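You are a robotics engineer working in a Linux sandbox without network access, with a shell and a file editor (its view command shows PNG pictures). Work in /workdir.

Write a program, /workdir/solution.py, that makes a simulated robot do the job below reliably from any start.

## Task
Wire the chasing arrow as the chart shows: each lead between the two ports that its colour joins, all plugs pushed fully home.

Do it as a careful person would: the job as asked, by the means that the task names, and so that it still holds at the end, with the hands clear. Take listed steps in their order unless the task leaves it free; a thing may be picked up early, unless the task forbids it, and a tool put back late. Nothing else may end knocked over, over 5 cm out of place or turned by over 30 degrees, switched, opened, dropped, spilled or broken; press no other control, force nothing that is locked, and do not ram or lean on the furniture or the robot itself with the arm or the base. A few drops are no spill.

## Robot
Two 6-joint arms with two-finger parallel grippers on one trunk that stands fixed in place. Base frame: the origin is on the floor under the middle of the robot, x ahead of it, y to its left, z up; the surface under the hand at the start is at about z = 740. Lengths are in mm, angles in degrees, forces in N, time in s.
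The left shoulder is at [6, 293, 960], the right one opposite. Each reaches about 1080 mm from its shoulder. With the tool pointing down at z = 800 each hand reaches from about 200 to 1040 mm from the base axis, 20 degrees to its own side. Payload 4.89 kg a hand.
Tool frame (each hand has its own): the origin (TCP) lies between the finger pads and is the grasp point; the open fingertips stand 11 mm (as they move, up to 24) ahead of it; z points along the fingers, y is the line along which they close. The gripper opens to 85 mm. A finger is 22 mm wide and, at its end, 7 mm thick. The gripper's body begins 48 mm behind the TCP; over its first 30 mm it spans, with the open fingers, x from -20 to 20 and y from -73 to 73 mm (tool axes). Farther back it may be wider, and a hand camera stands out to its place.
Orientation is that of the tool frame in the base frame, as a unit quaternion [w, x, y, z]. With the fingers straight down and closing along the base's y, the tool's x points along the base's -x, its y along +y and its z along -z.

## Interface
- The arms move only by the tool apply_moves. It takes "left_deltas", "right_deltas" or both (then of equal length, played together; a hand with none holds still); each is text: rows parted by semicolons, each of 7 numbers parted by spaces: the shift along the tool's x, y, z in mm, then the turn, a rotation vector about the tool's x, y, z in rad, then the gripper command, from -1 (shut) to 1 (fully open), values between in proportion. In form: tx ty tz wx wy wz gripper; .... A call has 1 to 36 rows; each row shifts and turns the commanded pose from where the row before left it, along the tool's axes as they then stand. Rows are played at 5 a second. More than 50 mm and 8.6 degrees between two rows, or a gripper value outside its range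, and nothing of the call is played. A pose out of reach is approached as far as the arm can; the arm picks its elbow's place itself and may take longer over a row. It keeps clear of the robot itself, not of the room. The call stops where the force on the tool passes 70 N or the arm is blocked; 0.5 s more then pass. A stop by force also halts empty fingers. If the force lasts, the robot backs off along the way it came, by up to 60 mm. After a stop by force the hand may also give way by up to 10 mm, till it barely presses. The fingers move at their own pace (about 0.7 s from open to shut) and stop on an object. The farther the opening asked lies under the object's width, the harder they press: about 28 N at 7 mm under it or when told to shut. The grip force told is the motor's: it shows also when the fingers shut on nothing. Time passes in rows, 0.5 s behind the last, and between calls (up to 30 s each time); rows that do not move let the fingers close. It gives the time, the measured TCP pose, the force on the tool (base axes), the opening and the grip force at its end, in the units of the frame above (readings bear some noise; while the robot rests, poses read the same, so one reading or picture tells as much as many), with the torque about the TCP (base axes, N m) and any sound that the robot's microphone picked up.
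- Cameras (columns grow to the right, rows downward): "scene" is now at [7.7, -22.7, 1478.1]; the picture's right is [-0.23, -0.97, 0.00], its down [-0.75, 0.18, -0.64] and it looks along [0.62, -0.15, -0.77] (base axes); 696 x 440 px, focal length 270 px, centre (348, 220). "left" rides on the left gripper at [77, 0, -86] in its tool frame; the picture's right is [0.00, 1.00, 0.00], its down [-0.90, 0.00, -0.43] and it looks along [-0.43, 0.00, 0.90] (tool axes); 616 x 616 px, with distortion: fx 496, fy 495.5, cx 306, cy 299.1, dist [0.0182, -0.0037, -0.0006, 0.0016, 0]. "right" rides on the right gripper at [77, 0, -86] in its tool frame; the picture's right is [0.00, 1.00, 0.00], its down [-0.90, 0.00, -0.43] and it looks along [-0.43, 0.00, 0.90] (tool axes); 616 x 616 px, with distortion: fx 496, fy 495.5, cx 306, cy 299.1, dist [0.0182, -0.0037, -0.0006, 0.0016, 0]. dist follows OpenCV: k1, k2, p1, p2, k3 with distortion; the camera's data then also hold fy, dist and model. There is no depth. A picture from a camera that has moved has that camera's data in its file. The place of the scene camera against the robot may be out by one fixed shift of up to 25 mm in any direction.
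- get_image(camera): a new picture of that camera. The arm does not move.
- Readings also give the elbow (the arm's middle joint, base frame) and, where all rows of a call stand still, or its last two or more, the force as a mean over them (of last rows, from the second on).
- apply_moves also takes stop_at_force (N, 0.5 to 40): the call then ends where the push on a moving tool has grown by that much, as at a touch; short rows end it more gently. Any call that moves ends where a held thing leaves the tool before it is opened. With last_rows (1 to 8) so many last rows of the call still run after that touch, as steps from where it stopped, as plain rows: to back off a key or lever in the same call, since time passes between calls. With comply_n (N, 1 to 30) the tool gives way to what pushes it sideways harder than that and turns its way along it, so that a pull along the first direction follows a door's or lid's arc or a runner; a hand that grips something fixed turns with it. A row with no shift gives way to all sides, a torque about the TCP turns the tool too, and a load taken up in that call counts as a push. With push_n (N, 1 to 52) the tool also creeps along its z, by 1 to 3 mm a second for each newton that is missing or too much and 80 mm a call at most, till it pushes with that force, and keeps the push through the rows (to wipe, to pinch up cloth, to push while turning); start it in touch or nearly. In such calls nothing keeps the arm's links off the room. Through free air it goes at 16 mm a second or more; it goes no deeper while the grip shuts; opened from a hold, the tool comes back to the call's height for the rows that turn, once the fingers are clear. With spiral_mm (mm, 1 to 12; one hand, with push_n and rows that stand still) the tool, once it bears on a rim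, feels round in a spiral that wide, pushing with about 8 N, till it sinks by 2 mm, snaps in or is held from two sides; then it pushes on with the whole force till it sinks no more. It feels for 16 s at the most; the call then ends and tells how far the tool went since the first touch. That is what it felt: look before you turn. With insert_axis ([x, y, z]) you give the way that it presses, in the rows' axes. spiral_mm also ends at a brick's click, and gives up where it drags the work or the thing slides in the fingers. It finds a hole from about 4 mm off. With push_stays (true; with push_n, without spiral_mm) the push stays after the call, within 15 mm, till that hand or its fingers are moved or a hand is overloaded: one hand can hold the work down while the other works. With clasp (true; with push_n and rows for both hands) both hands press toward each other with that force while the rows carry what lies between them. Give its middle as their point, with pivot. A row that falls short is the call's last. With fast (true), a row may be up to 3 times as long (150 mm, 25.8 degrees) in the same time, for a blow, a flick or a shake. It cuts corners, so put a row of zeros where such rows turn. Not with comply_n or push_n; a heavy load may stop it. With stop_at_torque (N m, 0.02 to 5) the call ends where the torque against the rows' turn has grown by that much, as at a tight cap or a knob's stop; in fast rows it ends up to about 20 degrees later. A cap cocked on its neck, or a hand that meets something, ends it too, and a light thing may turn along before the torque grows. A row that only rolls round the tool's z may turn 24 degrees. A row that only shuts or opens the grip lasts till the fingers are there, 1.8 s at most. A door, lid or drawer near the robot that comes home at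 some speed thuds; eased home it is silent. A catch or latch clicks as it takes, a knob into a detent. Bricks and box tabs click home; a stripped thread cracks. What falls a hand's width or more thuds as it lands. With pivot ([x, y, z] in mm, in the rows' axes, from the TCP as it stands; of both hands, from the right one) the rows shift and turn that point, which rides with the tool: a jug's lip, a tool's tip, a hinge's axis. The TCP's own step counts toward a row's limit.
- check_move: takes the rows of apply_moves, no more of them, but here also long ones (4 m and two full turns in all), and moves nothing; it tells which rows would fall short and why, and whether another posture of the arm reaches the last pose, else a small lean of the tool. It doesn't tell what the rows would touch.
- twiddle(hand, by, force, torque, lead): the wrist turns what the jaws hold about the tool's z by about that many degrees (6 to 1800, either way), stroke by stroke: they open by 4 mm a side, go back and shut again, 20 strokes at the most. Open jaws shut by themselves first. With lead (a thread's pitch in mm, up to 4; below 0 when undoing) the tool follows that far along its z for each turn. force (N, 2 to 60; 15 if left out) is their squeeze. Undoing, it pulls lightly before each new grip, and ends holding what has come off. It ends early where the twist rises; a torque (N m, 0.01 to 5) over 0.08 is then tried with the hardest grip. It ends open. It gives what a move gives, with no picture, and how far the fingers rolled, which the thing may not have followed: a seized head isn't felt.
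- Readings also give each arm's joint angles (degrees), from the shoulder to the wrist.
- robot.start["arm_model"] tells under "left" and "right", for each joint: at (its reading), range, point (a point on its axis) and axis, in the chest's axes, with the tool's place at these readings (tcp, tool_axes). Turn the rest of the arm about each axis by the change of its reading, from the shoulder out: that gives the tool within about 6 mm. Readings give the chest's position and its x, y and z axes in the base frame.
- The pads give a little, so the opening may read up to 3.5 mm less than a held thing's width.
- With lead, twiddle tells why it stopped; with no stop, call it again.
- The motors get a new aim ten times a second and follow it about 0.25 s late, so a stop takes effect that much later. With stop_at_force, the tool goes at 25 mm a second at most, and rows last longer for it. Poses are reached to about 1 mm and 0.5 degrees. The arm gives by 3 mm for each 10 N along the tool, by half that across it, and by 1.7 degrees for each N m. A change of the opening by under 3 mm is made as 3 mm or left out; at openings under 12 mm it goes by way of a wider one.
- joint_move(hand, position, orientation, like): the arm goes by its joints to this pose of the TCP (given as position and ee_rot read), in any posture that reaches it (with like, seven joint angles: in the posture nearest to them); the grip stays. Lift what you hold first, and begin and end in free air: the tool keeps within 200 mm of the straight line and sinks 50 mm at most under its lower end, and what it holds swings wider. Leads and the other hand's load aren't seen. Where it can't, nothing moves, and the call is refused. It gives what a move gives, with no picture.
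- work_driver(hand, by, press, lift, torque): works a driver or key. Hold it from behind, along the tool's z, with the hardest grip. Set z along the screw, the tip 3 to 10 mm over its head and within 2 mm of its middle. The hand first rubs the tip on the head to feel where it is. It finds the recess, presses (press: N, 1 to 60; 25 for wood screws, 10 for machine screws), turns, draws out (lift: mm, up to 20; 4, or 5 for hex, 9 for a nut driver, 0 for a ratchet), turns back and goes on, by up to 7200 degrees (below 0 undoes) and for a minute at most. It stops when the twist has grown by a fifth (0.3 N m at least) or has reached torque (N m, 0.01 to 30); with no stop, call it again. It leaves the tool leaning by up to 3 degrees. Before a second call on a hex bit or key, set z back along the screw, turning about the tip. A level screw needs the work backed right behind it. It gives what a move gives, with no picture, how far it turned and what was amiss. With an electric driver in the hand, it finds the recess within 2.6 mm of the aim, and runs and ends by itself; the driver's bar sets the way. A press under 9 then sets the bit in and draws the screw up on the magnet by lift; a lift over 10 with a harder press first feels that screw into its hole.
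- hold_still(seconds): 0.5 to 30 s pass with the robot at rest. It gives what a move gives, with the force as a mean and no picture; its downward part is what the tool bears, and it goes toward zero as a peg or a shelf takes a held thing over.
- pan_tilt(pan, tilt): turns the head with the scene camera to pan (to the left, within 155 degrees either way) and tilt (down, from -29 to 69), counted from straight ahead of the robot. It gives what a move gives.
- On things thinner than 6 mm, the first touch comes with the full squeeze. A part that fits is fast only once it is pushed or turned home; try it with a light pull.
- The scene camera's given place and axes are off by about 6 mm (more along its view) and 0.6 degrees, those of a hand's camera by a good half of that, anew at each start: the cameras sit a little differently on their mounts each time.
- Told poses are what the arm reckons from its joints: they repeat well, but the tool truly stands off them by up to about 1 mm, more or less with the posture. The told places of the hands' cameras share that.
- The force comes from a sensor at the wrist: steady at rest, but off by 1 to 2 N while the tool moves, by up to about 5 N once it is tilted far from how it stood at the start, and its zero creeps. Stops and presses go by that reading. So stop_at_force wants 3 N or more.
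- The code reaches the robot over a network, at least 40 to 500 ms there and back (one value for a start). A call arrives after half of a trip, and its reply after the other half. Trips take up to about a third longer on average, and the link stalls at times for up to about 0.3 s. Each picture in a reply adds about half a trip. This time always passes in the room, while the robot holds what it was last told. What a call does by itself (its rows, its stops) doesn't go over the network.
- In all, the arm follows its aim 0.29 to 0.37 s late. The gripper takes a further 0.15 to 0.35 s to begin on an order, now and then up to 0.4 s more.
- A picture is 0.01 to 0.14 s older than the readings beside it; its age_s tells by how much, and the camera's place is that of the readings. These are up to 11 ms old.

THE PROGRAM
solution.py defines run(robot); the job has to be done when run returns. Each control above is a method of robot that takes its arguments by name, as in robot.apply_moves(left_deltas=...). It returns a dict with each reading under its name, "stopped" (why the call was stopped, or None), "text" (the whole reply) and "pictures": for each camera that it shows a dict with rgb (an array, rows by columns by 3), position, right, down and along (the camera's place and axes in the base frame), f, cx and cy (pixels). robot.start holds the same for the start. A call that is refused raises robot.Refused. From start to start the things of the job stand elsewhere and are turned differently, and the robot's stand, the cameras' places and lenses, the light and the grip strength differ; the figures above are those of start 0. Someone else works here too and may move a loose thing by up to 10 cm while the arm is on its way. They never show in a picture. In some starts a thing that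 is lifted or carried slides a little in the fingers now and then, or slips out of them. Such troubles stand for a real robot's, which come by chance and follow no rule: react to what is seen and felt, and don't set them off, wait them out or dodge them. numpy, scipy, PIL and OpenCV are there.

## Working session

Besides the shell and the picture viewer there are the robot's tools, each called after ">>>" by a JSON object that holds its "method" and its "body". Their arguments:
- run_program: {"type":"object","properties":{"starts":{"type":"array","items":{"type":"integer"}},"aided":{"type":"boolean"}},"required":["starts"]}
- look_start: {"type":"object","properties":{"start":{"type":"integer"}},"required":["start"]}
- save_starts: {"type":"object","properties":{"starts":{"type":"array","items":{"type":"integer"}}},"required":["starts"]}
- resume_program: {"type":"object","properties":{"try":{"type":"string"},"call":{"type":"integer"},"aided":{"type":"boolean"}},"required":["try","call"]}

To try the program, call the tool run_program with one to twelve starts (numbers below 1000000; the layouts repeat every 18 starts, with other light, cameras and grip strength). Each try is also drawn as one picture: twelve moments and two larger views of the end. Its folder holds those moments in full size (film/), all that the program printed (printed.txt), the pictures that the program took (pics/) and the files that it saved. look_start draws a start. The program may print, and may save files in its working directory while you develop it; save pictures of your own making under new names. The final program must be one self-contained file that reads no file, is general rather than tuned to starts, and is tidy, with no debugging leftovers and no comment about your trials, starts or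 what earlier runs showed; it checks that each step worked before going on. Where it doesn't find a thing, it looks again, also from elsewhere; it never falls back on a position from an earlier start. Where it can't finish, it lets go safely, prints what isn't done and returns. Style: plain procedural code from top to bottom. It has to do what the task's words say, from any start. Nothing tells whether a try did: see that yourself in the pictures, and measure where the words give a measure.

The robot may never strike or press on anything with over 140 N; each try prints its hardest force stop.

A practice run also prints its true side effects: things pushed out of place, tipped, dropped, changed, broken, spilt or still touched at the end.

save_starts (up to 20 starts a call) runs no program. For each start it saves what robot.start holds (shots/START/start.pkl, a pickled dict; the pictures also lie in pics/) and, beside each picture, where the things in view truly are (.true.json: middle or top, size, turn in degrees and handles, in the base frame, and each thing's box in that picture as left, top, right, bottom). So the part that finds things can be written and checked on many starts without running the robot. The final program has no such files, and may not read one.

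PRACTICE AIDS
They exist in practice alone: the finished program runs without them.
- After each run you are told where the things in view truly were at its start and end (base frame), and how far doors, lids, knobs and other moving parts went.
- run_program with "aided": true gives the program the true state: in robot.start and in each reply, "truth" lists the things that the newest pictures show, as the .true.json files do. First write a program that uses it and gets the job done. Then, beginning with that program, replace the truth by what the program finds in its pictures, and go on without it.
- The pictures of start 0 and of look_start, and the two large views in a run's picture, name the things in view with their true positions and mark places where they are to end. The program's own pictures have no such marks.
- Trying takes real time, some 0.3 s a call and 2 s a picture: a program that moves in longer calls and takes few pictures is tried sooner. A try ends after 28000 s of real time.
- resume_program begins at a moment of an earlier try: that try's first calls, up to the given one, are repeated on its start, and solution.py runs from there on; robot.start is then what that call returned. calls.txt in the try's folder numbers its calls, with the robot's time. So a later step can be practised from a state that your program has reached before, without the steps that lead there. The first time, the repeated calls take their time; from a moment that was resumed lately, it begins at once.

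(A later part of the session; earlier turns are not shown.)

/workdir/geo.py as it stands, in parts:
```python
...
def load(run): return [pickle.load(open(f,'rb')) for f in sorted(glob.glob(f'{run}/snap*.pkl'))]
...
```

```bash
cd /workdir && cat p2_see.py
```

```text
# ---------------------------------------------------------------- leads and plugs

def from_port(port, points):
    """How far points lie ahead and to the left of a port."""
    offset = np.asarray(points, float) - bench["ports"][port]
    return offset @ heading(bench["yaw"]), offset @ heading(bench["yaw"] + 90)


def fixed_blocks():
    """The fixtures and, in the same form, the seated plugs."""
    plug = (-2 * HALF_LENGTH - CONE_LENGTH, 0, -HALF_WIDTH, HALF_WIDTH,
            PORT_HEIGHT - HALF_WIDTH, PORT_HEIGHT + HALF_WIDTH)
    return list(FIXTURES) + [(port, *plug) for port in seated]


def fixed_height(points, margin):
    height = np.zeros(np.shape(points)[:-1])
    for port, near, far, right_end, left_end, _, top in fixed_blocks():
        ahead, left = from_port(port, points)
        inside = (ahead > near - margin) & (ahead < far + margin)
        inside &= (left > right_end - margin) & (left < left_end + margin)
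        height = np.maximum(height, inside * top)
    return height


def bench_pixels(view):
    """One where the picture shows the bench or loose things, zero where it shows fixtures or seated plugs."""
    if "bench" not in view:
        mask = np.ones(view["rgb"].shape[:2], np.float32)
        for port, near, far, right_end, left_end, bottom, top in fixed_blocks():
            points = [beside(port, ahead, left, height) for ahead in (near - 2, far + 2)
                      for height in (bottom - 1, top + 1) for left in np.linspace(right_end - 2, left_end + 2, 15)]
            cv2.fillConvexPoly(mask, cv2.convexHull(project(view, points).round().astype(np.int32)), 0)
        view["bench"] = mask
    return view["bench"]


def colour_shares(view):
    """For each colour, how much each pixel looks like it, from 0 to 1."""
    if "shares" not in view:
        image = cv2.GaussianBlur(view["rgb"].astype(np.float32), (0, 0), 0.8) + 8
        tint = np.log(image[..., [0, 2]] / image[..., [1]])
        tint -= np.median(tint[:330].reshape(-1, 2), axis=0)
        light = image.mean(2)
        size = int(np.clip(16000 / (view["at"][2] - bench["z"]), 25, 121))
        around = cv2.morphologyEx(cv2.blur(light, (5, 5)), cv2.MORPH_CLOSE, np.ones((size, size), np.uint8))
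        darkness = np.log(np.maximum(around, 0.8 * np.median(light[:330])) / light)
        shares = {}
        for colour, (a, b) in TINTS.items():
            strength = np.hypot(a, b)
            share = (tint[..., 0] * a + tint[..., 1] * b) / strength ** 2
            off = np.abs(tint[..., 0] * b - tint[..., 1] * a) / strength
            share = share * (off < 0.06 + 0.35 * strength * share)
            if colour == "black":
                share = np.minimum(share * (share < 2) * np.interp(size, [35, 70], [2, 1]), darkness / 0.55)
            shares[colour] = np.clip((share - 0.25) / 0.3, 0, 1).astype(np.float32)
        coloured = np.max([shares[colour] for colour in COLOURS if colour != "black"], axis=0)
        shares["black"] *= 1 - cv2.dilate(coloured, np.ones((3, 3), np.uint8))
        view["shares"] = shares
    return view["shares"]


def in_sight(view, points):
    """Which points are in the picture, and neither behind the fingers nor behind something fixed."""
    tcp, axes = view["tool"]
    eye, rays = (view["at"] - tcp) @ axes, (points - view["at"]) @ axes
    inward = np.maximum(-rays[..., 0], 1e-6)
    tip = FINGERTIP - 13 * (view["gap"] / OPEN) ** 2
    behind = eye[2] + rays[..., 2] * (eye[0] - 14) / inward < tip + 2
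    between = np.abs(eye[1] + rays[..., 1] * (eye[0] + 14) / inward) < view["gap"] / 2 - 3
    return (between | ~behind) & (sample(view, bench_pixels(view), points) > 0.99)


def plug_outline(points, eye, centre, yaw):
    """How far points level with a plug's middle lie outside its outline, cord included, as seen from eye."""
    along, across = (points - centre) @ heading(yaw), (points - centre) @ heading(yaw + 90)
    slope = (centre - eye) / (eye[2] - centre[2])
    a, b = HALF_WIDTH * slope @ heading(yaw), HALF_WIDTH * slope @ heading(yaw + 90)
    corners = (np.abs(along * b - across * a) - HALF_LENGTH * abs(b) - HALF_WIDTH * abs(a)) / (np.hypot(a, b) + 1e-6)
    body = np.maximum(np.maximum(np.abs(along) - HALF_LENGTH - abs(a), np.abs(across) - HALF_WIDTH - abs(b)), corners)
    radius = np.interp(-along, [HALF_LENGTH, HALF_LENGTH + CONE_LENGTH], [3.8, 2.1]) * np.hypot(1, b / HALF_WIDTH)
    return np.minimum(body, np.maximum(np.abs(across) - radius, along))


def patch_around(centre, yaw, back, front, side, pitch):
    """A level grid of points around a centre, and how far along and across the yaw each lies."""
    along, across = np.meshgrid(np.arange(-back, front + 0.01, pitch), np.arange(-side, side + 0.01, pitch),
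                                indexing="ij")
    return centre + along[..., None] * heading(yaw) + across[..., None] * heading(yaw + 90), along, across


def evidence(view, colour, points):
    """The colour's share at the points, and that of the other leads."""
    shares = {name: sample(view, share, points) for name, share in colour_shares(view).items()}
    return shares.pop(colour), np.max(list(shares.values()), axis=0)


def fit_outline(view, points, own, weight, centre, yaw):
    """Shift and turn a plug's outline onto the points of its colour: its middle, its yaw and how well it fits."""
    def outline(x):
        return np.clip(0.5 - plug_outline(points, view["at"], centre + [x[0], x[1], 0], yaw + x[2]) / 2, 0, 1)

    x = least_squares(lambda x: (weight * (outline(x) - own)).ravel(), np.zeros(3), max_nfev=15).x
    model = outline(x)
    misses = weight * (model - own) ** 2 * np.where(model > own, 1.5, 0.5)  # other cords may lie beside it
    return centre + [x[0], x[1], 0], wrap(yaw + x[2]), 1 - misses.sum() / max((weight * model).sum(), 1)


def fit_plug(view, colour, centre, yaw):
    """Fit a plug lying on the bench to the picture, beginning at the given place."""
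    for _ in range(2):
        points, along, across = patch_around(centre, yaw, 38, 32, 14, 1.0)
        own, other = evidence(view, colour, points)
        clear = in_sight(view, points)
        pin = (along > HALF_LENGTH + 3) & (along < HALF_LENGTH + PIN_LENGTH + 2) & (np.abs(across) < 4)
        weight = clear * (1 - other) * ~pin
        centre, yaw, match = fit_outline(view, points, own, weight, centre, yaw)
    body = (np.abs(along) < HALF_LENGTH - 3) & (np.abs(across) < HALF_WIDTH - 2)
    match *= min(1, (weight * own)[body].mean() / 0.6) * (clear[body].mean() > 0.8)
    return {"colour": colour, "at": centre, "yaw": yaw, "match": match, "covered": other[body].mean() > 0.05,
            "range": np.linalg.norm(centre - view["at"])}


def map_points(height):
    return beside("IN", 0, 0, height) + (MAP_AHEAD[:, None, None] * heading(bench["yaw"])
                                         + MAP_LEFT[None, :, None] * heading(bench["yaw"] + 90))


def plugs_in(view, colours):
    """The loose plugs of these colours that a view shows."""
    points = map_points(HALF_WIDTH)
    free = in_sight(view, points)
    plugs = []
    for colour in colours:
        solid = cv2.GaussianBlur(sample(view, colour_shares(view)[colour], points) * free, (0, 0), 4)
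        for _ in range(6):
            row, col = np.unravel_index(solid.argmax(), solid.shape)
            if solid[row, col] < 0.62:
                break
            around = patch_around(points[row, col], 0, 20, 20, 20, 2.0)[0]
            own = evidence(view, colour, around)[0]
            yaw = max(range(-180, 180, 15), key=lambda yaw: (
                (own - 0.5) * (plug_outline(around, view["at"], points[row, col], yaw) < 0)).sum())
            plug = max((fit_plug(view, colour, points[row, col], yaw + turn) for turn in (0, 180)),
                       key=lambda plug: plug["match"])
            cv2.circle(solid, (int(col), int(row)), 12, 0, -1)
            if plug["match"] > 0.6:
                plugs.append(plug)
                solid[np.linalg.norm(points - plug["at"], axis=2) < 23] = 0
    return plugs


def best_plugs(plugs, wanted):
    """Of the sightings, the best for each plug, and no more of a colour than are wanted."""
    chosen = []
    for plug in sorted(plugs, key=lambda plug: plug["range"] / 5000 - plug["match"]):
        same = [other for other in chosen if other["colour"] == plug["colour"]]
        if len(same) < wanted[plug["colour"]] and all(np.linalg.norm(other["at"] - plug["at"]) > 14 for other in same):
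            chosen.append(plug)
    return chosen


def lead_map(views):
    """For each colour, where it lies on the bench, each place taken from the nearest view of it."""
    points = map_points(3)
    cover = {colour: np.zeros(points.shape[:2], np.float32) for colour in COLOURS}
    nearest = np.full(points.shape[:2], np.inf)
    for view in views:
        distance = np.linalg.norm(points - view["at"], axis=2)
        better = in_sight(view, points) & (distance < nearest)
        nearest[better] = distance[better]
        for colour, share in colour_shares(view).items():
            cover[colour][better] = sample(view, share, points)[better]
    return cover


def on_map(layer, points):
    ahead, left = from_port("IN", points)
    return ndimage.map_coordinates(layer, [ahead - MAP_AHEAD[0], left - MAP_LEFT[0]], order=1)


def trace_cord(cover, plug):
    """Follow the cord from the plug: its distance from the plug's middle, place and direction, every 5 mm."""
    others = np.max([cover[colour] for colour in COLOURS if colour != plug["colour"]], axis=0)
    likely = cv2.GaussianBlur(np.maximum(cover[plug["colour"]], 0.4 * others), (0, 0), 1.2)
    point, yaw, cord = plug["at"] - 25 * heading(plug["yaw"]), plug["yaw"], []
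    for distance in range(30, 400, 5):
        turns = yaw + np.arange(-30, 31, 3.0)
        probes = point - np.array([[reach * heading(turn) for reach in (5, 8, 12, 16)] for turn in turns])
        scores = on_map(likely, probes).mean(1) - 0.002 * np.abs(turns - yaw)
        if scores.max() < 0.2:
            break
        yaw = turns[scores.argmax()]
        point = point - 5 * heading(yaw)
        cord.append((distance, point, wrap(yaw)))
    return cord


def close_evidence(view, colour, points):
    """As evidence, for a plug seen before a box or between the fingers, where black is told by contrast."""
    own, other = evidence(view, colour, points)
    if colour == "black":
        dark = -np.log(sample(view, grey(view), points) + 8)
        low, high = np.percentile(dark, [15, 85])
        own = np.clip((dark - low) / max(high - low, 0.4) * 3 - 1, 0, 1)
        return own, other
    return own, other * (other > sample(view, colour_shares(view)["black"], points))


def gap_at_port(view, port, colour):
    """How far the plug in a port stands off its box, or None if no plug of that colour is in it."""
    home = bench["ports"][port] - HALF_LENGTH * heading(bench["yaw"])
    points, _, _ = patch_around(home, bench["yaw"], 34, 20, 10, 0.5)
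    own, other = close_evidence(view, colour, points)
    centre, yaw, match = fit_outline(view, points, own, 1 - other, home - 2 * heading(bench["yaw"]), bench["yaw"])
    ahead, left = from_port(port, centre)
    gap = -ahead - HALF_LENGTH
    return gap if match > 0.75 and -2.5 < gap < 11 and abs(left) < 4 and abs(yaw - bench["yaw"]) < 12 else None


def shift_along(view, colour, centre, yaw, start, end, side, hole_weight=1.0):
    """How far ahead of centre the plug seems to lie, going by its outline between start and end."""
    points, _, across = patch_around(centre, yaw, -start, end, side, 0.4)
    own, _ = close_evidence(view, colour, points)
    shifts = np.arange(-12, 12.01, 0.25)
    outlines = [plug_outline(points, view["at"], centre + shift * heading(yaw), yaw) for shift in shifts]
    lacking = (np.clip(0.5 - np.array(outlines), 0, 1) - own) * (np.abs(across) > 2)
    misses = lacking ** 2 * np.where(lacking > 0, hole_weight, 1)
    return shifts[misses.sum((1, 2)).argmin()]
```

```bash
cd /workdir && cat p3_do.py
```

```text
# ---------------------------------------------------------------- choosing a hold

def hand_outline(gap):
    """Points on the outside of the hand and its camera, in the tool frame."""
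    heights = (0, 4, 51, 72, 88, 102, 110, 250)  # above the fingertips
    depths = (11, 11, 14, 20, 20, 22, 46, 48)
    widths = (gap / 2 + 7.5, gap / 2 + 14, min(gap / 2 + 32, 73), max(57, gap / 2 + 31), 70, 70, 50, 48)
    angles = np.linspace(0, 2 * np.pi, 48, endpoint=False)
    circle = np.c_[np.cos(angles), np.sin(angles)]
    square = circle / np.abs(circle).max(1, keepdims=True)
    levels = [np.c_[square * [np.interp(h, heights, depths), np.interp(h, heights, widths)], np.full(48, FINGERTIP - h)]
              for h in np.r_[0:104:4.0]]
    levels += [np.c_[48 * circle, np.full(48, z)] for z in (-78, -120, -160, -200)]
    levels.append(np.c_[square * 25 + [77, 0], np.full(48, -62)])
    return np.vstack(levels)


def tips_at(point, height):
    """The TCP's place with the fingertips at this height over a point of the bench."""
    return np.array([point[0], point[1], bench["z"] + FINGERTIP + height])


def hand_fits(at, yaw, tilt, gap):
    points = at + hand_outline(gap) @ tool_axes(yaw, tilt).T
    height = fixed_height(points, 2.5)
    return ((height == 0) | (points[:, 2] - bench["z"] > height + 2.5)).all()


def in_the_way(cover, colour, points, across, own_width):
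    """Which points are taken by a lead, leaving out the colour's own strip in the middle."""
    shares = [on_map(cover[name], points) * ((name != colour) | (np.abs(across) > own_width)) for name in COLOURS]
    return np.max(shares, axis=0) > 0.5


def clear_of_cords(scene, point, yaw, gap, own_width):
    points, _, across = patch_around(point, yaw, 14, 14, gap / 2 + 9, 1.0)
    return in_the_way(scene["cover"], scene["colour"], points, across, own_width).sum() < 6


def clear_of_plugs(scene, point, yaw, gap):
    """No other loose plug lies where the fingers go down."""
    for plug in scene["others"]:
        offsets = patch_around(plug["at"], plug["yaw"], 22, 22, HALF_WIDTH, 2.0)[0] - point
        if ((np.abs(offsets @ heading(yaw)) < 13) & (np.abs(offsets @ heading(yaw + 90)) < gap / 2 + 15)).any():
            return False
    return True


def on_a_plug(scene, point):
    return any(abs((point - plug["at"]) @ heading(plug["yaw"])) < HALF_LENGTH + 5
               and abs((point - plug["at"]) @ heading(plug["yaw"] + 90)) < HALF_WIDTH + 3 for plug in scene["others"])


def within_turn(yaw, limit):
    """The yaw, or the opposite one if it lies beyond the limit; the fingers close alike in both."""
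    return wrap(yaw) if abs(wrap(yaw)) <= limit else wrap(yaw + 180)


def new_hold(use, point, yaw, height, gap, widths=None, distance=0):
    """Where and how the fingers go down to push, draw or rake; distance is that from the plug, along its cord."""
    return {"use": use, "point": point, "yaw": yaw, "tilt": 0.0 if use == "draw" else LEAN, "height": height,
            "gap": gap, "widths": widths, "distance": distance}


def plug_holds(scene, plug, cord):
    """Holds on the plug itself; over cords that lie beside it, the fingers stay higher."""
    holds, yaw = [], within_turn(plug["yaw"], MAX_YAW)
    for ahead in () if plug["covered"] else (-GRIP_BACK, 6, 15):
        point = plug["at"] + ahead * heading(plug["yaw"])
        if clear_of_plugs(scene, point, yaw, PLUG_GAP):
            free = all(clear_of_cords(scene, centre, yaw, PLUG_GAP, 10) for centre in (point, plug["at"]))
            tilted = scene["wary"] and any(on_a_plug(scene, place) for distance, place, _ in cord if distance < 80)
            if ahead < 0 and free and not tilted and abs(plug["yaw"]) <= MAX_YAW:
                holds.append(new_hold("push", point, yaw, 2.2, PLUG_GAP, ON_PLUG))
            holds.append(new_hold("draw", point, yaw, 1.2 if free else 5.5, PLUG_GAP, ON_PLUG))
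    return holds


def cord_holds(scene, cord):
    """Pinches on the cord, where nothing else lies beside it."""
    holds, last = [], 20
    for distance, point, direction in cord:
        yaw = within_turn(direction, 100)
        if (distance >= last + 25 and on_map(scene["cover"][scene["colour"]], point[None])[0] > 0.4
                and clear_of_cords(scene, point, yaw, CORD_GAP, 7) and clear_of_plugs(scene, point, yaw, CORD_GAP)
                and hand_fits(tips_at(point, 0), yaw, 0, CORD_GAP)):
            holds.append(new_hold("draw", point, yaw, -1.5, CORD_GAP, ON_CORD, distance))
            last = distance
    return holds


def rake_holds(plug, cord, nearest, farthest):
    """Where the shut fingers go down behind the plug or its cord, at these distances from the boxes' fronts."""
    holds = []
    for distance, point, _ in [(0, plug["at"], plug["yaw"])] + cord:
        ahead = from_port("IN", point)[0]
        if distance in (0, 45, 80, 120) and nearest <= -ahead < farthest:
            behind = point + min(24, -17 - ahead) * heading(bench["yaw"])
            holds.append(new_hold("rake", behind, bench["yaw"], -1.5, SHUT, distance=distance))
    return holds


def find_holds(hand, scene, plug):
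    """The ways to get at a plug, the best first; the wide pinches take along whatever lies beside its cord."""
    cord = trace_cord(scene["cover"], plug)
    pinches = cord_holds(scene, cord)
    holds = plug_holds(scene, plug, cord) + [hold for hold in pinches if hold["distance"] <= 120]
    pin = plug["at"] + (HALF_LENGTH + 13) * heading(plug["yaw"])
    if clear_of_plugs(scene, pin, plug["yaw"], 0):
        holds.append(new_hold("draw", pin, within_turn(plug["yaw"], MAX_YAW), 1.2, CORD_GAP, ON_PIN))
    holds += rake_holds(plug, cord, 33, 62) + [hold for hold in pinches if hold["distance"] > 120][:3]
    holds += [new_hold("draw", point, within_turn(direction, 100), -1.5, 34.0, ON_ANYTHING, distance)
              for distance, point, direction in cord if distance in (60, 100, 140, 180)]
    holds += rake_holds(plug, cord, -20, 33)  # no room behind it: the fingers stand on it
    return [hold for hold in holds if spare_reach(hand, hold["point"]) > 0
            and hand_fits(tips_at(hold["point"], hold["height"]), hold["yaw"], hold["tilt"], hold["gap"])]


def clear_spot(hand, scene, plug):
    """A place near the plug where it can lie with room around it and without straining its cord."""
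    points = map_points(HALF_WIDTH)[::2, ::2]
    across = (points - plug["at"]) @ heading(plug["yaw"] + 90)
    room = 2 * ndimage.distance_transform_edt(~in_the_way(scene["cover"], scene["colour"], points, across, 25))
    behind = ndimage.shift(room, 20 * heading(plug["yaw"] - bench["yaw"])[:2], order=0, mode="nearest")
    score = np.minimum(room, 42) + 0.5 * np.minimum(behind, 16) - 0.12 * np.linalg.norm(points - plug["at"], axis=2)
    for other in scene["others"]:
        score -= 0.4 * np.maximum(45 - np.linalg.norm(points - 50 * heading(plug["yaw"]) - other["at"], axis=2), 0)
    for place in scene["tried"][-4:]:
        score -= np.maximum(45 - np.linalg.norm(points - place, axis=2), 0)
    if scene["mate"] in seated:
        mate = bench["ports"][scene["mate"]]
        slack = max(np.linalg.norm(bench["ports"][scene["port"]] - mate), np.linalg.norm(plug["at"] - mate))
        score -= 0.4 * np.maximum(np.linalg.norm(points - mate, axis=2) - slack, 0)
    ahead, left = from_port("IN", points)
    score[(ahead > -80) | (ahead < -340) | (left < MAP_LEFT[0] + 130) | (left > MAP_LEFT[-1] - 70)] = -np.inf
    score[np.minimum(spare_reach(hand, points), spare_reach(bench["hands"][scene["port"]], points)) < 35] = -np.inf
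    return points[np.unravel_index(score.argmax(), score.shape)]


# ---------------------------------------------------------------- handling

def holding(hand, widths):
    return widths[0] < latest[hand + "_finger_gap"] < widths[1]


def tip_height(hand):
    return measured(hand)[0][2] - FINGERTIP - bench["z"]


def lower(robot, hand, height):
    """Go down till the fingertips are at this height or touch something, and stay just off it."""
    arm = arms[hand]
    free = move(robot, hand, tips_at(arm["at"], height), step=5, stop_at_force=4)
    if not free or height < 0:
        move(robot, hand, arm["at"] + (measured(hand)[0][2] - arm["at"][2] + 0.5) * UP)


def let_go(robot, hand, gap):
    """Open the fingers a little and go straight up."""
    move(robot, hand, gap=gap, rest=1)
    move(robot, hand, tips_at(arms[hand]["at"], max(85, tip_height(hand))), step=20, rest=1)


def reach_down(robot, hand, hold):
    """Bring the fingers down to a hold. True if nothing stopped them on the way."""
    move(robot, hand, gap=hold["gap"])
    make_room(robot, hand, hold["point"])
    if move(robot, hand, tips_at(hold["point"], 80), hold["yaw"], hold["tilt"]):
        lower(robot, hand, hold["height"])
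    return tip_height(hand) < max(hold["height"], 0) + 2.8


def take(robot, hand, hold):
    """Shut the fingers on a plug or its cord. True if they have it."""
    if reach_down(robot, hand, hold):
        move(robot, hand, gap=SHUT, rest=2)
        if holding(hand, hold["widths"]):
            return True
    let_go(robot, hand, hold["gap"])
    return False


def rake(robot, hand, hold):
    """Drag the shut fingers back from the boxes; where they stand on the lead, they bear on it lightly."""
    arm = arms[hand]
    if not reach_down(robot, hand, hold) and tip_height(hand) < 2 * HALF_WIDTH + 4:
        move(robot, hand, arm["at"] - 1.5 * UP)
    if tip_height(hand) < 2 * HALF_WIDTH + 4:
        back = from_port("IN", arm["at"])[0] + 75
        move(robot, hand, arm["at"] - back * heading(bench["yaw"]), step=5, stop_at_force=6)
    let_go(robot, hand, SHUT)


def carry(robot, hand, point, yaw, height):
    """Lift, draw back from the boxes and go over to a point. False if the cord caught or the hold was lost."""
    make_room(robot, hand, point)
    start = tips_at(arms[hand]["at"], height)
    back = start - max(from_port("IN", start)[0] + 55, 0) * heading(bench["yaw"])
    legs = [start, back] if np.linalg.norm(back - start) > 1 else [start]
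    return (all(move(robot, hand, at, stop_at_force=5) for at in legs)
            and move(robot, hand, tips_at(point, height), yaw, stop_at_force=5))


def set_down(robot, hand, height, gap):
    if holding(hand, ON_ANYTHING):
        lower(robot, hand, height)
    let_go(robot, hand, gap)


def draw_clear(robot, hand, scene, plug, hold):
    """Bring a plug that cannot be taken for pushing in to a free place, turned so that it can."""
    arm = arms[hand]
    turn = -np.sign(plug["yaw"]) * 70 * (abs(plug["yaw"]) > MAX_YAW and hold["distance"] <= 70)
    if hold["distance"] and plug["covered"]:
        away = heading(arm["yaw"]) * np.sign((hold["point"] - plug["at"]) @ heading(arm["yaw"]))
        if hand_fits(arm["at"] + 40 * away, arm["yaw"], 0, CORD_GAP):
            move(robot, hand, tips_at(arm["at"] + 40 * away, 8), stop_at_force=5)
    spot = clear_spot(hand, scene, plug)
    if hold["distance"] > 70:
        shift = (spot - plug["at"]) * (0.5 + hold["distance"] / 100)
        target = hold["point"] + shift * min(1, 130 / max(np.linalg.norm(shift), 1))
    else:
        target = spot + Rotation.from_euler("z", turn, degrees=True).apply(hold["point"] - plug["at"])
    target = target - max(from_port("IN", target)[0] + 65, 0) * heading(bench["yaw"])
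    carry(robot, hand, target, arm["yaw"] + turn, 40)
    set_down(robot, hand, max(hold["height"], 0) + 1, hold["gap"])


def put_aside(robot, hand, scene):
    """Lay the held plug down where it can be taken anew, pointing away from the lead's other end."""
    if holding(hand, ON_PLUG):
        yaw = bench["yaw"] + (60 if PORTS.index(scene["port"]) < PORTS.index(scene["mate"]) else -60)
        carry(robot, hand, clear_spot(hand, scene, {"at": arms[hand]["at"], "yaw": yaw}), yaw, 45)
    set_down(robot, hand, 3, PLUG_GAP)


def sits_well(robot, hand, colour, drop):
    """Whether the held plug's front and back are seen where they belong, so that it is level and has not slid."""
    view, yaw = snap(robot, hand), arms[hand]["yaw"]
    centre = view["tool"][0] + GRIP_BACK * heading(yaw) - drop * UP
    front = shift_along(view, colour, centre, yaw, 6, 30, 4, 0.3)  # shade between the fingers may hide the colour
    back = shift_along(view, colour, centre, yaw, -30, -4, 5) - 1  # the cone's root is wider than its outline
    return max(abs(front), abs(back)) < 4 and abs(front - back) < 2.4


def press(robot, hand, seat):
    """Push straight on, harder step by step, till the plug snaps in with the TCP at about seat and goes no farther."""
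    arm, forward = arms[hand], heading(bench["yaw"])
    latest["heard"], unloaded = None, latest[hand + "_force"] @ forward
    for beyond in (-5, 3, 4.5, 6, 7.5, 9, 10.5):
        advance = (seat - arm["at"]) @ forward + beyond
        if advance > 0:
            limit = 13 if beyond < 0 else 26
            free = move(robot, hand, arm["at"] + advance * forward, step=1, rest=1, stop_at_force=limit)
            if not free or unloaded - latest[hand + "_force"] @ forward > (19 if latest["heard"] else 26):
                break
    home = "snap" in str(latest["heard"]) or (measured(hand)[0] - seat) @ forward > -0.8
    move(robot, hand, measured(hand)[0] + 0.4 * forward)
    return home and holding(hand, ON_PLUG)


def insert(robot, hand, seat):
    """Push the held plug home; where the pin misses the port, feel round for it. Else draw back."""
    forward = heading(bench["yaw"])
    before = seat - (PIN_LENGTH + 5) * forward
    if press(robot, hand, seat):
        return True
    if move(robot, hand, before, step=3) and holding(hand, ON_PLUG):
        latest.update(robot.apply_moves(**{hand + "_deltas": as_text([[0.0] * 6 + [-1.0]] * 3)}, push_n=10, spiral_mm=6,
                                        insert_axis=(arms[hand]["axes"].T @ forward).tolist()))
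        adopt_measured(hand)
        if press(robot, hand, seat):
            return True
        move(robot, hand, before, step=3)
    return False


def plug_in(robot, hand, scene):
    """Carry the held plug to its port and push it home, or else set it down again."""
    arm, port, forward = arms[hand], scene["port"], heading(bench["yaw"])
    drop = tip_height(hand) + FINGERTIP - HALF_WIDTH  # of the plug's middle below the TCP
    seat = bench["ports"][port] - (HALF_LENGTH + GRIP_BACK) * forward + drop * UP
    before = seat - (PIN_LENGTH + 5) * forward
    if (carry(robot, hand, beside(port, -55, 0, 0), bench["yaw"], 45) and holding(hand, ON_PLUG)
            and (not scene["wary"] or sits_well(robot, hand, scene["colour"], drop))
            and move(robot, hand, [before[0], before[1], arm["at"][2]], stop_at_force=5)
            and move(robot, hand, before, stop_at_force=5, rest=1) and insert(robot, hand, seat)):
        let_go(robot, hand, PLUG_GAP)
    else:
        put_aside(robot, hand, scene)


def look_at_port(robot, port, colour):
    at = tips_at(beside(port, -HALF_LENGTH - GRIP_BACK, 0, 0), 85)
    return gap_at_port(go_to_look(robot, bench["hands"][port], at, bench["yaw"], LEAN, PLUG_GAP), port, colour)


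def check_port(robot, scene):
    """Note whether the port holds its plug fully; one that stands off the box is pushed again, or else taken out."""
    port, forward = scene["port"], heading(bench["yaw"])
    hand, limit = bench["hands"][port], seated.pop(port, 0.7) + 0.6
    for attempt in range(4):
        gap = look_at_port(robot, port, scene["colour"])
        if gap is None:
            return
        if gap < limit:
            seated[port] = gap
            return
        point = beside(port, -gap - HALF_LENGTH - GRIP_BACK, 0, 0)
        if take(robot, hand, new_hold("push", point, bench["yaw"], PORT_HEIGHT - HALF_WIDTH + 2, PLUG_GAP, ON_PLUG)):
            if attempt == 0 and gap < 2.5:
                press(robot, hand, arms[hand]["at"] + gap * forward)
                let_go(robot, hand, PLUG_GAP)
                limit = 1.6
            else:
                move(robot, hand, arms[hand]["at"] - (PIN_LENGTH + 8) * forward, step=3)
                put_aside(robot, hand, scene)


# ---------------------------------------------------------------- the job

def survey(robot, wanted):
    """Overlook the bench; where plugs are missing, look from other places too."""
    colours = [colour for colour in COLOURS if wanted[colour]]
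    to_lookouts(robot)
    views = [snap(robot, hand) for hand in HANDS]
    sightings = [plug for view in views for plug in plugs_in(view, colours)]
    for port, ahead, left, height in (("1", -90, 0, 260), ("B", -90, 0, 260), ("D", -70, -110, 260), ("OUT", -70, 0, 260),
                                      ("IN", -270, 0, 380), ("C", -270, 0, 380)):
        if len(best_plugs(sightings, wanted)) == sum(wanted.values()):
            break
        views.append(go_to_look(robot, bench["hands"][port], beside(port, ahead, left, height), bench["yaw"], -5))
        sightings += plugs_in(views[-1], colours)
    to_lookouts(robot)
    return views, best_plugs(sightings, wanted)


def look_closely(robot, hand, plug):
    """A picture from over the plug, or as near as the boxes allow, and the plug as it shows there (or None)."""
    at, yaw = tips_at(plug["at"] - GRIP_BACK * heading(plug["yaw"]), 85), within_turn(plug["yaw"], MAX_YAW)
    while not hand_fits(at - 5 * UP, yaw, 0, OPEN):
        at = at - 10 * heading(bench["yaw"])
    view = go_to_look(robot, hand, at, yaw, 0)
    seen = [other for other in plugs_in(view, [plug["colour"]]) if np.linalg.norm(other["at"] - plug["at"]) < 20]
    return view, max(seen, key=lambda other: other["match"], default=None)


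def port_for(plug, plugs, ports):
    """The free port of the lead's two that this plug is to go to."""
    free = [port for port in ports if port not in seated]
    mates = [other for other in plugs if other is not plug and other["colour"] == plug["colour"]]
    if len(free) == 2 and mates:
        return free[0] if plug["at"][1] > mates[0]["at"][1] else free[1]
    return min(free, key=lambda port: np.linalg.norm(bench["ports"][port] - plug["at"]))


def setbacks(scene, plug):
    """How often two attempts have left the plug lying where it is."""
    return sum(np.linalg.norm(place - plug["at"]) < 15 for place in scene["tried"]) // 2


def handle_plug(robot, scene, views, plug):
    """One attempt at a plug: bring it into its port, or else to a place from which it can be."""
    hand, choice = bench["hands"][scene["port"]], setbacks(scene, plug)
    if spare_reach(hand, plug["at"]) < min(8, spare_reach(other_hand(hand), plug["at"])):
        hand = other_hand(hand)
    scene["tried"].append(plug["at"])
    view, plug = look_closely(robot, hand, plug)
    scene["cover"] = lead_map(views + [view])
    scene["wary"] = len(scene["tried"]) % 5 > 0  # every fifth attempt, a plug that looks tilted is left to the touch
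    holds = find_holds(hand, scene, plug) if plug else []
    if not holds:
        return
    hold = holds[choice % len(holds)]
    if hold["use"] == "rake":
        rake(robot, hand, hold)
    elif take(robot, hand, hold):
        if hold["use"] == "push" and hand == bench["hands"][scene["port"]]:
            plug_in(robot, hand, scene)
            check_port(robot, scene)
        else:
            draw_clear(robot, hand, scene, plug, hold)


def wire(robot, chart):
    """Plug by plug: those nearest to the boxes first, before other cords come to lie over them, and the power last."""
    # For each port: its lead, the places at which its plug was tried for, and later what lies around that plug.
    scenes = {port: {"port": port, "mate": mate, "colour": colour, "tried": []}
              for colour, ports in chart.items() for port, mate in (ports, ports[::-1])}
    empty_looks = 0
    for _ in range(90):
        wanted = {colour: sum(port not in seated for port in ports) for colour, ports in chart.items()}
        views, plugs = survey(robot, wanted)
        for plug in plugs:
            plug["scene"] = scenes[port_for(plug, plugs, chart[plug["colour"]])]
        if plugs:
            plug = max(plugs, key=lambda plug: from_port("IN", plug["at"])[0] - 60 * setbacks(plug["scene"], plug)
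                       - 1000 * (plug["colour"] == "black"))
            plug["scene"]["others"] = [other for other in plugs if other is not plug]
            handle_plug(robot, plug["scene"], views, plug)
        if not plugs or len(seated) == len(PORTS):
            cover = lead_map(views)
            for port in PORTS:
                check_port(robot, dict(scenes[port], cover=cover, others=[]))
        if len(seated) == len(PORTS):
            return
        empty_looks += not plugs
        if empty_looks == 3:
            raise Unfinished("no loose plug is to be seen")
    raise Unfinished("too many attempts failed")


def withdraw(robot):
    """Put down whatever is held and take both hands away from the work."""
    for hand in HANDS:
        adopt_measured(hand)
        if arms[hand]["gap"] == SHUT:
            set_down(robot, hand, 3, PLUG_GAP)
    if "hands" in bench:
        to_lookouts(robot)


def run(robot):
    begin(robot)
    try:
        find_ports(robot)
        share_ports()
        calibrate(robot, "right")
        lookout(robot, "right")
        calibrate(robot, "left")
        set_row()
        wire(robot, read_chart(robot))
        print("All ten plugs are home, as the chart shows.")
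    except (Unfinished, robot.Refused) as reason:
        print(f"Stopped: {reason}. Not wired:", ", ".join(port for port in PORTS if port not in seated))
    withdraw(robot)
```

```bash
cd /workdir && cat dev2.py && echo ------- && cat x4.py && echo ------- && cat dev3.py && echo ------ && cat rep.py && ls runs | tail -30
```

```text
# ================= development logging
import pickle, copy
_F=[]; _n=[0]; _truth=[None]
def _r(x):
    if isinstance(x,np.ndarray): return np.round(x,1).tolist()
    if isinstance(x,(float,np.floating)): return round(float(x),2)
    if isinstance(x,dict): return {k:_r(v) for k,v in x.items()} if 'rgb' not in x and 'red' not in x else '.'
    if isinstance(x,(list,tuple)): return [_r(v) for v in x]
    return x
_log=open('log.txt','w')
def _p(*a): print('%.0f'%latest.get('clock',0),*a,file=_log,flush=True)
class _Robot:
    def __init__(s,r): s.r=r; s.start=r.start; s.Refused=r.Refused; s.n=0
    def get_image(s,**k):
        s.n+=1; x=s.r.get_image(**k); _truth[0]=x.get('truth'); return x
    def apply_moves(s,**k):
        s.n+=1; x=s.r.apply_moves(**k); h='left' if 'left_deltas' in k else 'right'
        _F.append(round(-x[h+'_force'][0]))
        if 'out of reach' in x['text']: _p('   #%d'%s.n,h,'SHORT',[l for l in x['text'].split('\n') if 'out of reach' in l][0][-90:],x[h+'_position'])
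        if x['stopped'] or x.get('heard'):
            _p('   #%d'%s.n,h,'STOP:',str(x["stopped"]).split("): ")[-1][:60],'| heard',x.get('heard'),x[h+'_position'],'F',x[h+'_force'],'gap',x[h+'_finger_gap'],x[h+'_gripper_force'],[v for kk,v in x.items() if 'since' in kk])
        return x
    def __getattr__(s,n):
        s.n+=1; return getattr(s.r,n)
_R=[None]
_snap=snap
def snap(robot,hand):
    v=_snap(robot,hand)
    if 'chart' in bench or _n[0]:
        pickle.dump({'view':{k:x for k,x in v.items() if k not in('grey','picture')},'bench':bench,'arms':arms,'seated':seated,'truth':_truth[0],'hand':hand,'call':_R[0].n},open('v_%03d.pkl'%_n[0],'wb')); _n[0]+=1
    return v
def _wrap(name,fmt):
    f=globals()[name]
    def g(*a,**k):
        r=f(*a,**k); _p('#%d v%d'%(_R[0].n,_n[0]-1),name,fmt(a,r)); return r
    globals()[name]=g
_sh=[]
_shift_along=shift_along
def shift_along(*a):
    r=_shift_along(*a); _sh.append(float(r)); return r
def _held(a,r):
    s=str(_sh[-2:])+' '+str(r)
    if _truth[0]:
        tcp,ax=measured(a[1]); ts=[t for t in _truth[0] if t['name']==a[2]+' plug']
        if ts:
            t=min(ts,key=lambda t:np.linalg.norm(t['centre']-tcp)); d=t['centre']-tcp
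            s+=' true ahead %.1f side %.1f drop %.1f (exp %.1f) tilt %s dyaw %.0f'%(d[0],d[1],-d[2],a[3],t['tilt'],wrap(t['yaw']+90-arms[a[1]]['yaw']))
    return s
def _hn(h): return 'SQ' if h['use']=='push' else 'K%d'%h['distance'] if h['use']=='rake' else ('R%d'%h['distance'] if h['widths']==ON_ANYTHING else h['distance'] if h['distance'] else 'pin' if h['widths']==ON_PIN else 'B')
_g=[None]
_holding=holding
def holding(hand,w):
    _g[0]=latest[hand+'_finger_gap']; return _holding(hand,w)
def _seat(a,r):
    s='%s %s'%(a[1:],_r(r))
    if _truth[0]:
        ts=[t for t in _truth[0] if t['name']==a[2]+' plug']
        if ts:
            t=min(ts,key=lambda t:np.linalg.norm(t['centre']-bench['ports'][a[1]])); s+=' true %s %s %s port %s'%(t['centre'],t['yaw'],t['tilt'],_r(bench['ports'][a[1]]))
    return s
def _chart(a,r):
    bench['chart']=r; return str(r)+' '+''.join(h[0] for h in bench['hands'].values())
_wrap('read_chart',_chart)
_wrap('survey',lambda a,r:'%d views, %d/%d plugs, worst %.2f'%(len(r[0]),len(r[1]),sum(a[1].values()),min([p['match'] for p in r[1]] or [0])))
_wrap('find_holds',lambda a,r:'%s u,v %s yaw %.0f m %.2f cov %d -> %s'%(a[0][0]+' '+a[2]['colour'],_r(from_port('IN',a[2]['at'])),a[2]['yaw'],a[2]['match'],a[2]['covered'],[_hn(h) for h in r]))
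_wrap('take',lambda a,r:'%s s=%s %s tip %.1f gap %s F %s'%(a[1],_hn(a[2]),r,_t[0],_g[0],latest[a[1]+'_gripper_force']))
_t=[0]
_reach_down=reach_down
def reach_down(robot,hand,hold):
    _g[0]=None; r=_reach_down(robot,hand,hold); _t[0]=tip_height(hand); return r
_wrap('rake',lambda a,r:'%s %s tip %.1f end u %.0f'%(a[1],_hn(a[2]),_t[0],from_port('IN',arms[a[1]]['at'])[0]))
_wrap('sits_well',_held)
_wrap('look_at_port',_seat)
_wrap('press',lambda a,r:'%s %s depth %.1f F %s'%(r,latest['heard'],(measured(a[1])[0]-a[2])[0],_F[-6:-1]))
_wrap('clear_spot',lambda a,r:str(_r(from_port('IN',r))))
_run=run
def run(robot):
    _R[0]=_Robot(robot)
    try: _run(_R[0])
    finally: print('end',latest['clock'],'calls',_R[0].n,len(seated))
-------

def _resume(robot, state, ports):
    begin(robot)
    d=pickle.load(open(state,'rb')); bench.update(d['bench'])
    for h in HANDS:
        arms[h]['mount']=d['arms'][h]['mount']; arms[h]['gap']=85.0 if latest[h+'_finger_gap']>80 else 22.0
    seated.update(dict.fromkeys(ports,0.3))
    wire(robot,bench['chart']); withdraw(robot)
_N=[0]
_hp=handle_plug
def handle_plug(*a):
    _N[0]+=1
    if _N[0]>_MAX: raise Unfinished('enough')
    return _hp(*a)
def _run(robot):
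    try: _resume(robot,_STATE,_PORTS)
    except Unfinished as e: print(e)
-------

# ================= injected troubles
import random
_k=[0]; _rng=random.Random()
def _drop(robot,hand):
    move(robot,hand,gap=PLUG_GAP,rest=3); move(robot,hand,gap=SHUT,rest=3)
_insert=insert
def insert(robot,hand,seat):
    if not _k[0]: _rng.seed(int(bench['ports']['IN'][0]*1000))
    _k[0]+=1; r=_rng.random()
    if r<0.15 and _k[0]<16:
        _p('   INJECT drop at port'); _drop(robot,hand); return False
    if r<0.45 and _k[0]<16:
        a=_rng.random()*6.28; e=np.array([0,np.cos(a),np.sin(a)])*_rng.choice([2,3,4.5])
        _p('   INJECT offset',_r(e)); move(robot,hand,arms[hand]['at']+e); return _insert(robot,hand,seat+e)
    if r<0.8 and _k[0]<16:
        short=_rng.choice([1.5,2.5,4,6]); _p('   INJECT short',short)
        move(robot,hand,seat-short*heading(bench['yaw']),step=1,rest=2,stop_at_force=20); move(robot,hand,measured(hand)[0]); return True
    return _insert(robot,hand,seat)
_carry=carry
def carry(robot,hand,point,yaw,height):
    if 0<_k[0]<16 and _rng.random()<0.06:
        s=_rng.random(); a=arms[hand]
        _carry(robot,hand,a['at']+(point-a['at'])*s,a['yaw']+(yaw-a['yaw'])*s,height)
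        _p('   INJECT drop in carry %.2f'%s); _drop(robot,hand); return False
    return _carry(robot,hand,point,yaw,height)
------
"""short report of what was unusual in runs"""
import sys,glob,re,ast
for run in sorted(glob.glob('runs/'+sys.argv[1]),key=lambda r:int(r.split('start')[1])):
    L=open(run+'/log.txt').read().split('\n'); out=[]; gaps=[]; n={}
    for i,l in enumerate(L):
        keep=False
        if ' survey ' in l:
            m=re.search(r'(\d+) views, (\d+)/(\d+) plugs, worst ([\d.]+)',l); keep=m[1]!='2' or m[2]!=m[3] or float(m[4])<0.85
        elif 'find_holds' in l:
            keep='-> []' in l; l=re.sub(r'(-> \[[^,]*,[^,]*),.*',r'\1..',l)
        elif 'STOP' in l:
            if 'STOP: None' in l: keep='snap' not in l
            else: keep=not ('changed by' in l and ('heard snap' in l or ' take ' in ' '.join(L[i+1:i+2]) or float(re.search(r', ([\d.]+)\] F',l)[1])<780))
        elif ' take ' in l:
            k=re.sub(r'\d+','C',re.search(r's=(\S+)',l)[1]); n[k]=n.get(k,0)+1; keep='False' in l or k in('pin','RC')
        elif 'sits_well' in l:
            m=re.search(r'ahead ([-\d.]+) side ([-\d.]+) drop ([-\d.]+) \(exp ([-\d.]+)\) tilt (\d+)',l)
            if m: keep='False' in l or abs(float(m[1])-6)>3 or abs(float(m[3])-float(m[4]))>2 or abs(int(m[5])-90)>5
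            else: keep=max(map(abs,ast.literal_eval(re.search(r'\[.*?\]',l)[0])))>2.6
        elif ' press ' in l: keep='True snap' not in l
        elif 'look_at_port' in l:
            g=re.search(r'\) (\S+)',l)[1]; keep=g=='None' or float(g)>0.9
            if not keep: gaps.append(float(g))
        elif 'clear_spot' in l or 'read_chart' in l or not l: pass
        else: keep=True
        if keep: out.append('  '+l[:175])
    print(run[5:],open(run+'/printed.txt').read().strip()[-200:],n,'gaps',min(gaps or [9]),max(gaps or [9])); 
    if out: print('\n'.join(out[:45]))
025_start104
025_start105
025_start106
025_start107
026_start101
026_start102
026_start108
026_start109
026_start110
026_start111
026_start112
026_start113
027_start10804
027_start12605
027_start14406
027_start16207
027_start18008
027_start19809
027_start21610
027_start23411
027_start3600
027_start5401
027_start7202
027_start9003
028_start14406
028_start5401
029_start14406
030_start14406
031_start14406
032_start5401
```

```bash
cd /workdir && sed -n 36,50p runs/027_start14406/calls.txt | cut -c1-260; cat show.py; cat pic2call.py
```

```text
36 52.7 s apply_moves
37 52.9 s get_image
38 55.8 s apply_moves
39 56.0 s get_image
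40 58.8 s apply_moves
41 59.0 s get_image
42 59.3 s get_image
43 63.4 s apply_moves
44 63.6 s get_image
45 66.2 s apply_moves
46 67.5 s apply_moves
47 71.5 s apply_moves
48 73.4 s apply_moves
49 76.0 s apply_moves
50 78.9 s apply_moves
import sys,pickle,glob
exec(open('p1_base.py').read()+open('p2_see.py').read()+open('p3_do.py').read())
def loadv(run,i):
    d=pickle.load(open(glob.glob(f'runs/{run}/v_{i:03d}.pkl')[0],'rb')); bench.update(d['bench']); arms.update(d['arms']); seated.clear(); seated.update(d['seated']); return d
def maskim(vw):
    sh=colour_shares(vw); im=np.zeros((616,616,3))
    for c,k in zip(COLOURS,[(255,255,255),(0,0,255),(0,255,255),(0,255,0),(255,0,0)]): im+=(sh[c]*(0.4+0.6*bench_pixels(vw)))[...,None]*k
    return im.clip(0,255).astype(np.uint8)
if __name__=='__main__':
    tiles=[]
    for a in sys.argv[1:]:
        if 'start' in a: run=a; continue
        d=loadv(run,int(a.rstrip('m'))); vw=d['view']
        im=maskim(vw) if a.endswith('m') else (255*(vw['rgb'][:,:,::-1]/255.)**0.75).astype(np.uint8)
        im=np.ascontiguousarray(cv2.resize(im[::-1,::-1],(440,440),interpolation=cv2.INTER_AREA)); cv2.putText(im,run.split('_')[1][5:]+':'+a,(5,20),0,.6,(255,0,255),2); tiles.append(im)
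    n=min(4,len(tiles))
    while len(tiles)%n: tiles.append(tiles[0]*0)
    cv2.imwrite('v/a.png',np.vstack([np.hstack(tiles[i:i+n]) for i in range(0,len(tiles),n)]))
import sys,glob
run=sys.argv[1]
pics=sorted({int(f.split('/')[-1].split('_')[0]) for f in glob.glob(f'runs/{run}/pics/*.png')})[1:]
gets=[int(l.split()[0]) for l in open(f'runs/{run}/calls.txt') if 'get_image' in l]
print(len(pics),len(gets)); m=dict(zip(pics,gets))
print({p:m.get(int(p)) for p in sys.argv[2:]})
```

```bash
cd /workdir && ls shots | head -30; python3 - <<'E'
import glob,json,numpy as np
for s in sorted(glob.glob('shots/*'),key=lambda s:int(s.split('/')[1])):
    T={}
    for f in glob.glob(s+'/**/*.true.json',recursive=True):
        d=json.load(open(f))
        L=d if isinstance(d,list) else d.get('things',d)
        for t in L:
            if 'plug' in t['name']:
                T.setdefault(t['name'],set()).add(tuple(t['centre']))
    print(s,{k[:3]:int(np.linalg.norm(np.subtract(*list(v)[:2]))) for k,v in sorted(T.items()) if len(v)==2})
E
```

```text
0
1
10
11
12
13
14
15
16
17
18
19
2
20
21
22
23
24
25
26
27
28
29
3
30
31
32
33
34
35
shots/0 {'bla': 90, 'blu': 512, 'gre': 512, 'red': 512, 'yel': 512}
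shots/1 {'bla': 90, 'blu': 513, 'gre': 506, 'red': 490, 'yel': 511}
shots/2 {'bla': 90, 'blu': 509, 'gre': 512, 'red': 513, 'yel': 505}
shots/3 {'bla': 90, 'blu': 512, 'gre': 512, 'red': 511, 'yel': 512}
shots/4 {'bla': 90, 'blu': 512, 'gre': 513, 'red': 513, 'yel': 513}
shots/5 {'bla': 90, 'blu': 512, 'gre': 512, 'red': 487, 'yel': 512}
shots/6 {'bla': 90, 'blu': 498, 'gre': 511, 'red': 512, 'yel': 512}
shots/7 {'bla': 89, 'blu': 493, 'gre': 512, 'red': 512, 'yel': 511}
shots/8 {'bla': 90, 'blu': 512, 'gre': 507, 'red': 503, 'yel': 512}
shots/9 {'bla': 89, 'blu': 489, 'gre': 513, 'red': 512, 'yel': 507}
shots/10 {'bla': 90, 'blu': 509, 'gre': 511, 'red': 506, 'yel': 495}
shots/11 {'bla': 89, 'blu': 510, 'gre': 503, 'red': 511, 'yel': 512}
shots/12 {'bla': 90, 'blu': 512, 'gre': 512, 'red': 512, 'yel': 512}
shots/13 {'bla': 90, 'blu': 511, 'gre': 509, 'red': 500, 'yel': 512}
shots/14 {'bla': 90, 'blu': 512, 'gre': 498, 'red': 511, 'yel': 510}
shots/15 {'bla': 90, 'blu': 503, 'gre': 512, 'red': 505, 'yel': 511}
shots/16 {'bla': 89, 'blu': 512, 'gre': 512, 'red': 512, 'yel': 512}
shots/17 {'bla': 89, 'blu': 495, 'gre': 501, 'red': 512, 'yel': 512}
shots/18 {'bla': 89, 'blu': 512, 'gre': 512, 'red': 512, 'yel': 512}
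shots/19 {'bla': 89, 'blu': 513, 'gre': 507, 'red': 490, 'yel': 512}
shots/20 {'bla': 90, 'blu': 509, 'gre': 512, 'red': 513, 'yel': 505}
shots/21 {'bla': 90, 'blu': 512, 'gre': 511, 'red': 512, 'yel': 512}
shots/22 {'bla': 89, 'blu': 512, 'gre': 513, 'red': 512, 'yel': 512}
shots/23 {'bla': 89, 'blu': 512, 'gre': 512, 'red': 487, 'yel': 512}
shots/24 {'bla': 90, 'blu': 498, 'gre': 511, 'red': 512, 'yel': 512}
shots/25 {'bla': 89, 'blu': 493, 'gre': 512, 'red': 512, 'yel': 511}
shots/26 {'bla': 90, 'blu': 512, 'gre': 507, 'red': 503, 'yel': 512}
shots/27 {'bla': 89, 'blu': 489, 'gre': 513, 'red': 512, 'yel': 507}
shots/28 {'bla': 90, 'blu': 509, 'gre': 511, 'red': 506, 'yel': 495}
shots/29 {'bla': 89, 'blu': 510, 'gre': 503, 'red': 511, 'yel': 512}
shots/30 {'bla': 89, 'blu': 512, 'gre': 512, 'red': 512, 'yel': 512}
shots/31 {'bla': 90, 'blu': 511, 'gre': 509, 'red': 501, 'yel': 512}
shots/32 {'bla': 90, 'blu': 512, 'gre': 498, 'red': 511, 'yel': 510}
shots/33 {'bla': 90, 'blu': 503, 'gre': 513, 'red': 506, 'yel': 511}
shots/34 {'bla': 89, 'blu': 512, 'gre': 512, 'red': 512, 'yel': 512}
shots/35 {'bla': 90, 'blu': 495, 'gre': 501, 'red': 513, 'yel': 512}
shots/36 {'bla': 90, 'blu': 512, 'gre': 512, 'red': 512, 'yel': 512}
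shots/37 {'bla': 90, 'blu': 513, 'gre': 506, 'red': 490, 'yel': 511}
shots/38 {'bla': 90, 'blu': 509, 'gre': 512, 'red': 513, 'yel': 505}
shots/39 {'bla': 90, 'blu': 512, 'gre': 512, 'red': 511, 'yel': 512}
shots/40 {'bla': 90, 'blu': 512, 'gre': 513, 'red': 513, 'yel': 513}
shots/41 {'bla': 89, 'blu': 512, 'gre': 512, 'red': 487, 'yel': 512}
shots/42 {'bla': 90, 'blu': 498, 'gre': 511, 'red': 512, 'yel': 512}
shots/43 {'bla': 89, 'blu': 493, 'gre': 512, 'red': 512, 'yel': 511}
shots/44 {'bla': 90, 'blu': 512, 'gre': 508, 'red': 504, 'yel': 511}
shots/45 {'bla': 89, 'blu': 489, 'gre': 513, 'red': 512, 'yel': 507}
shots/46 {'bla': 90, 'blu': 509, 'gre': 511, 'red': 506, 'yel': 495}
shots/47 {'bla': 89, 'blu': 510, 'gre': 503, 'red': 511, 'yel': 512}
shots/48 {'bla': 89, 'blu': 512, 'gre': 512, 'red': 512, 'yel': 512}
shots/49 {'bla': 90, 'blu': 511, 'gre': 509, 'red': 500, 'yel': 512}
shots/50 {'bla': 90, 'blu': 512, 'gre': 498, 'red': 511, 'yel': 510}
shots/51 {'bla': 90, 'blu': 503, 'gre': 513, 'red': 506, 'yel': 511}
shots/52 {'bla': 89, 'blu': 512, 'gre': 512, 'red': 512, 'yel': 512}
shots/53 {'bla': 90, 'blu': 495, 'gre': 501, 'red': 513, 'yel': 512}
shots/54 {'bla': 90, 'blu': 512, 'gre': 512, 'red': 512, 'yel': 512}
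shots/55 {'bla': 90, 'blu': 513, 'gre': 506, 'red': 490, 'yel': 511}
shots/56 {'bla': 90, 'blu': 509, 'gre': 512, 'red': 513, 'yel': 505}
shots/57 {'bla': 90, 'blu': 512, 'gre': 511, 'red': 512, 'yel': 512}
```

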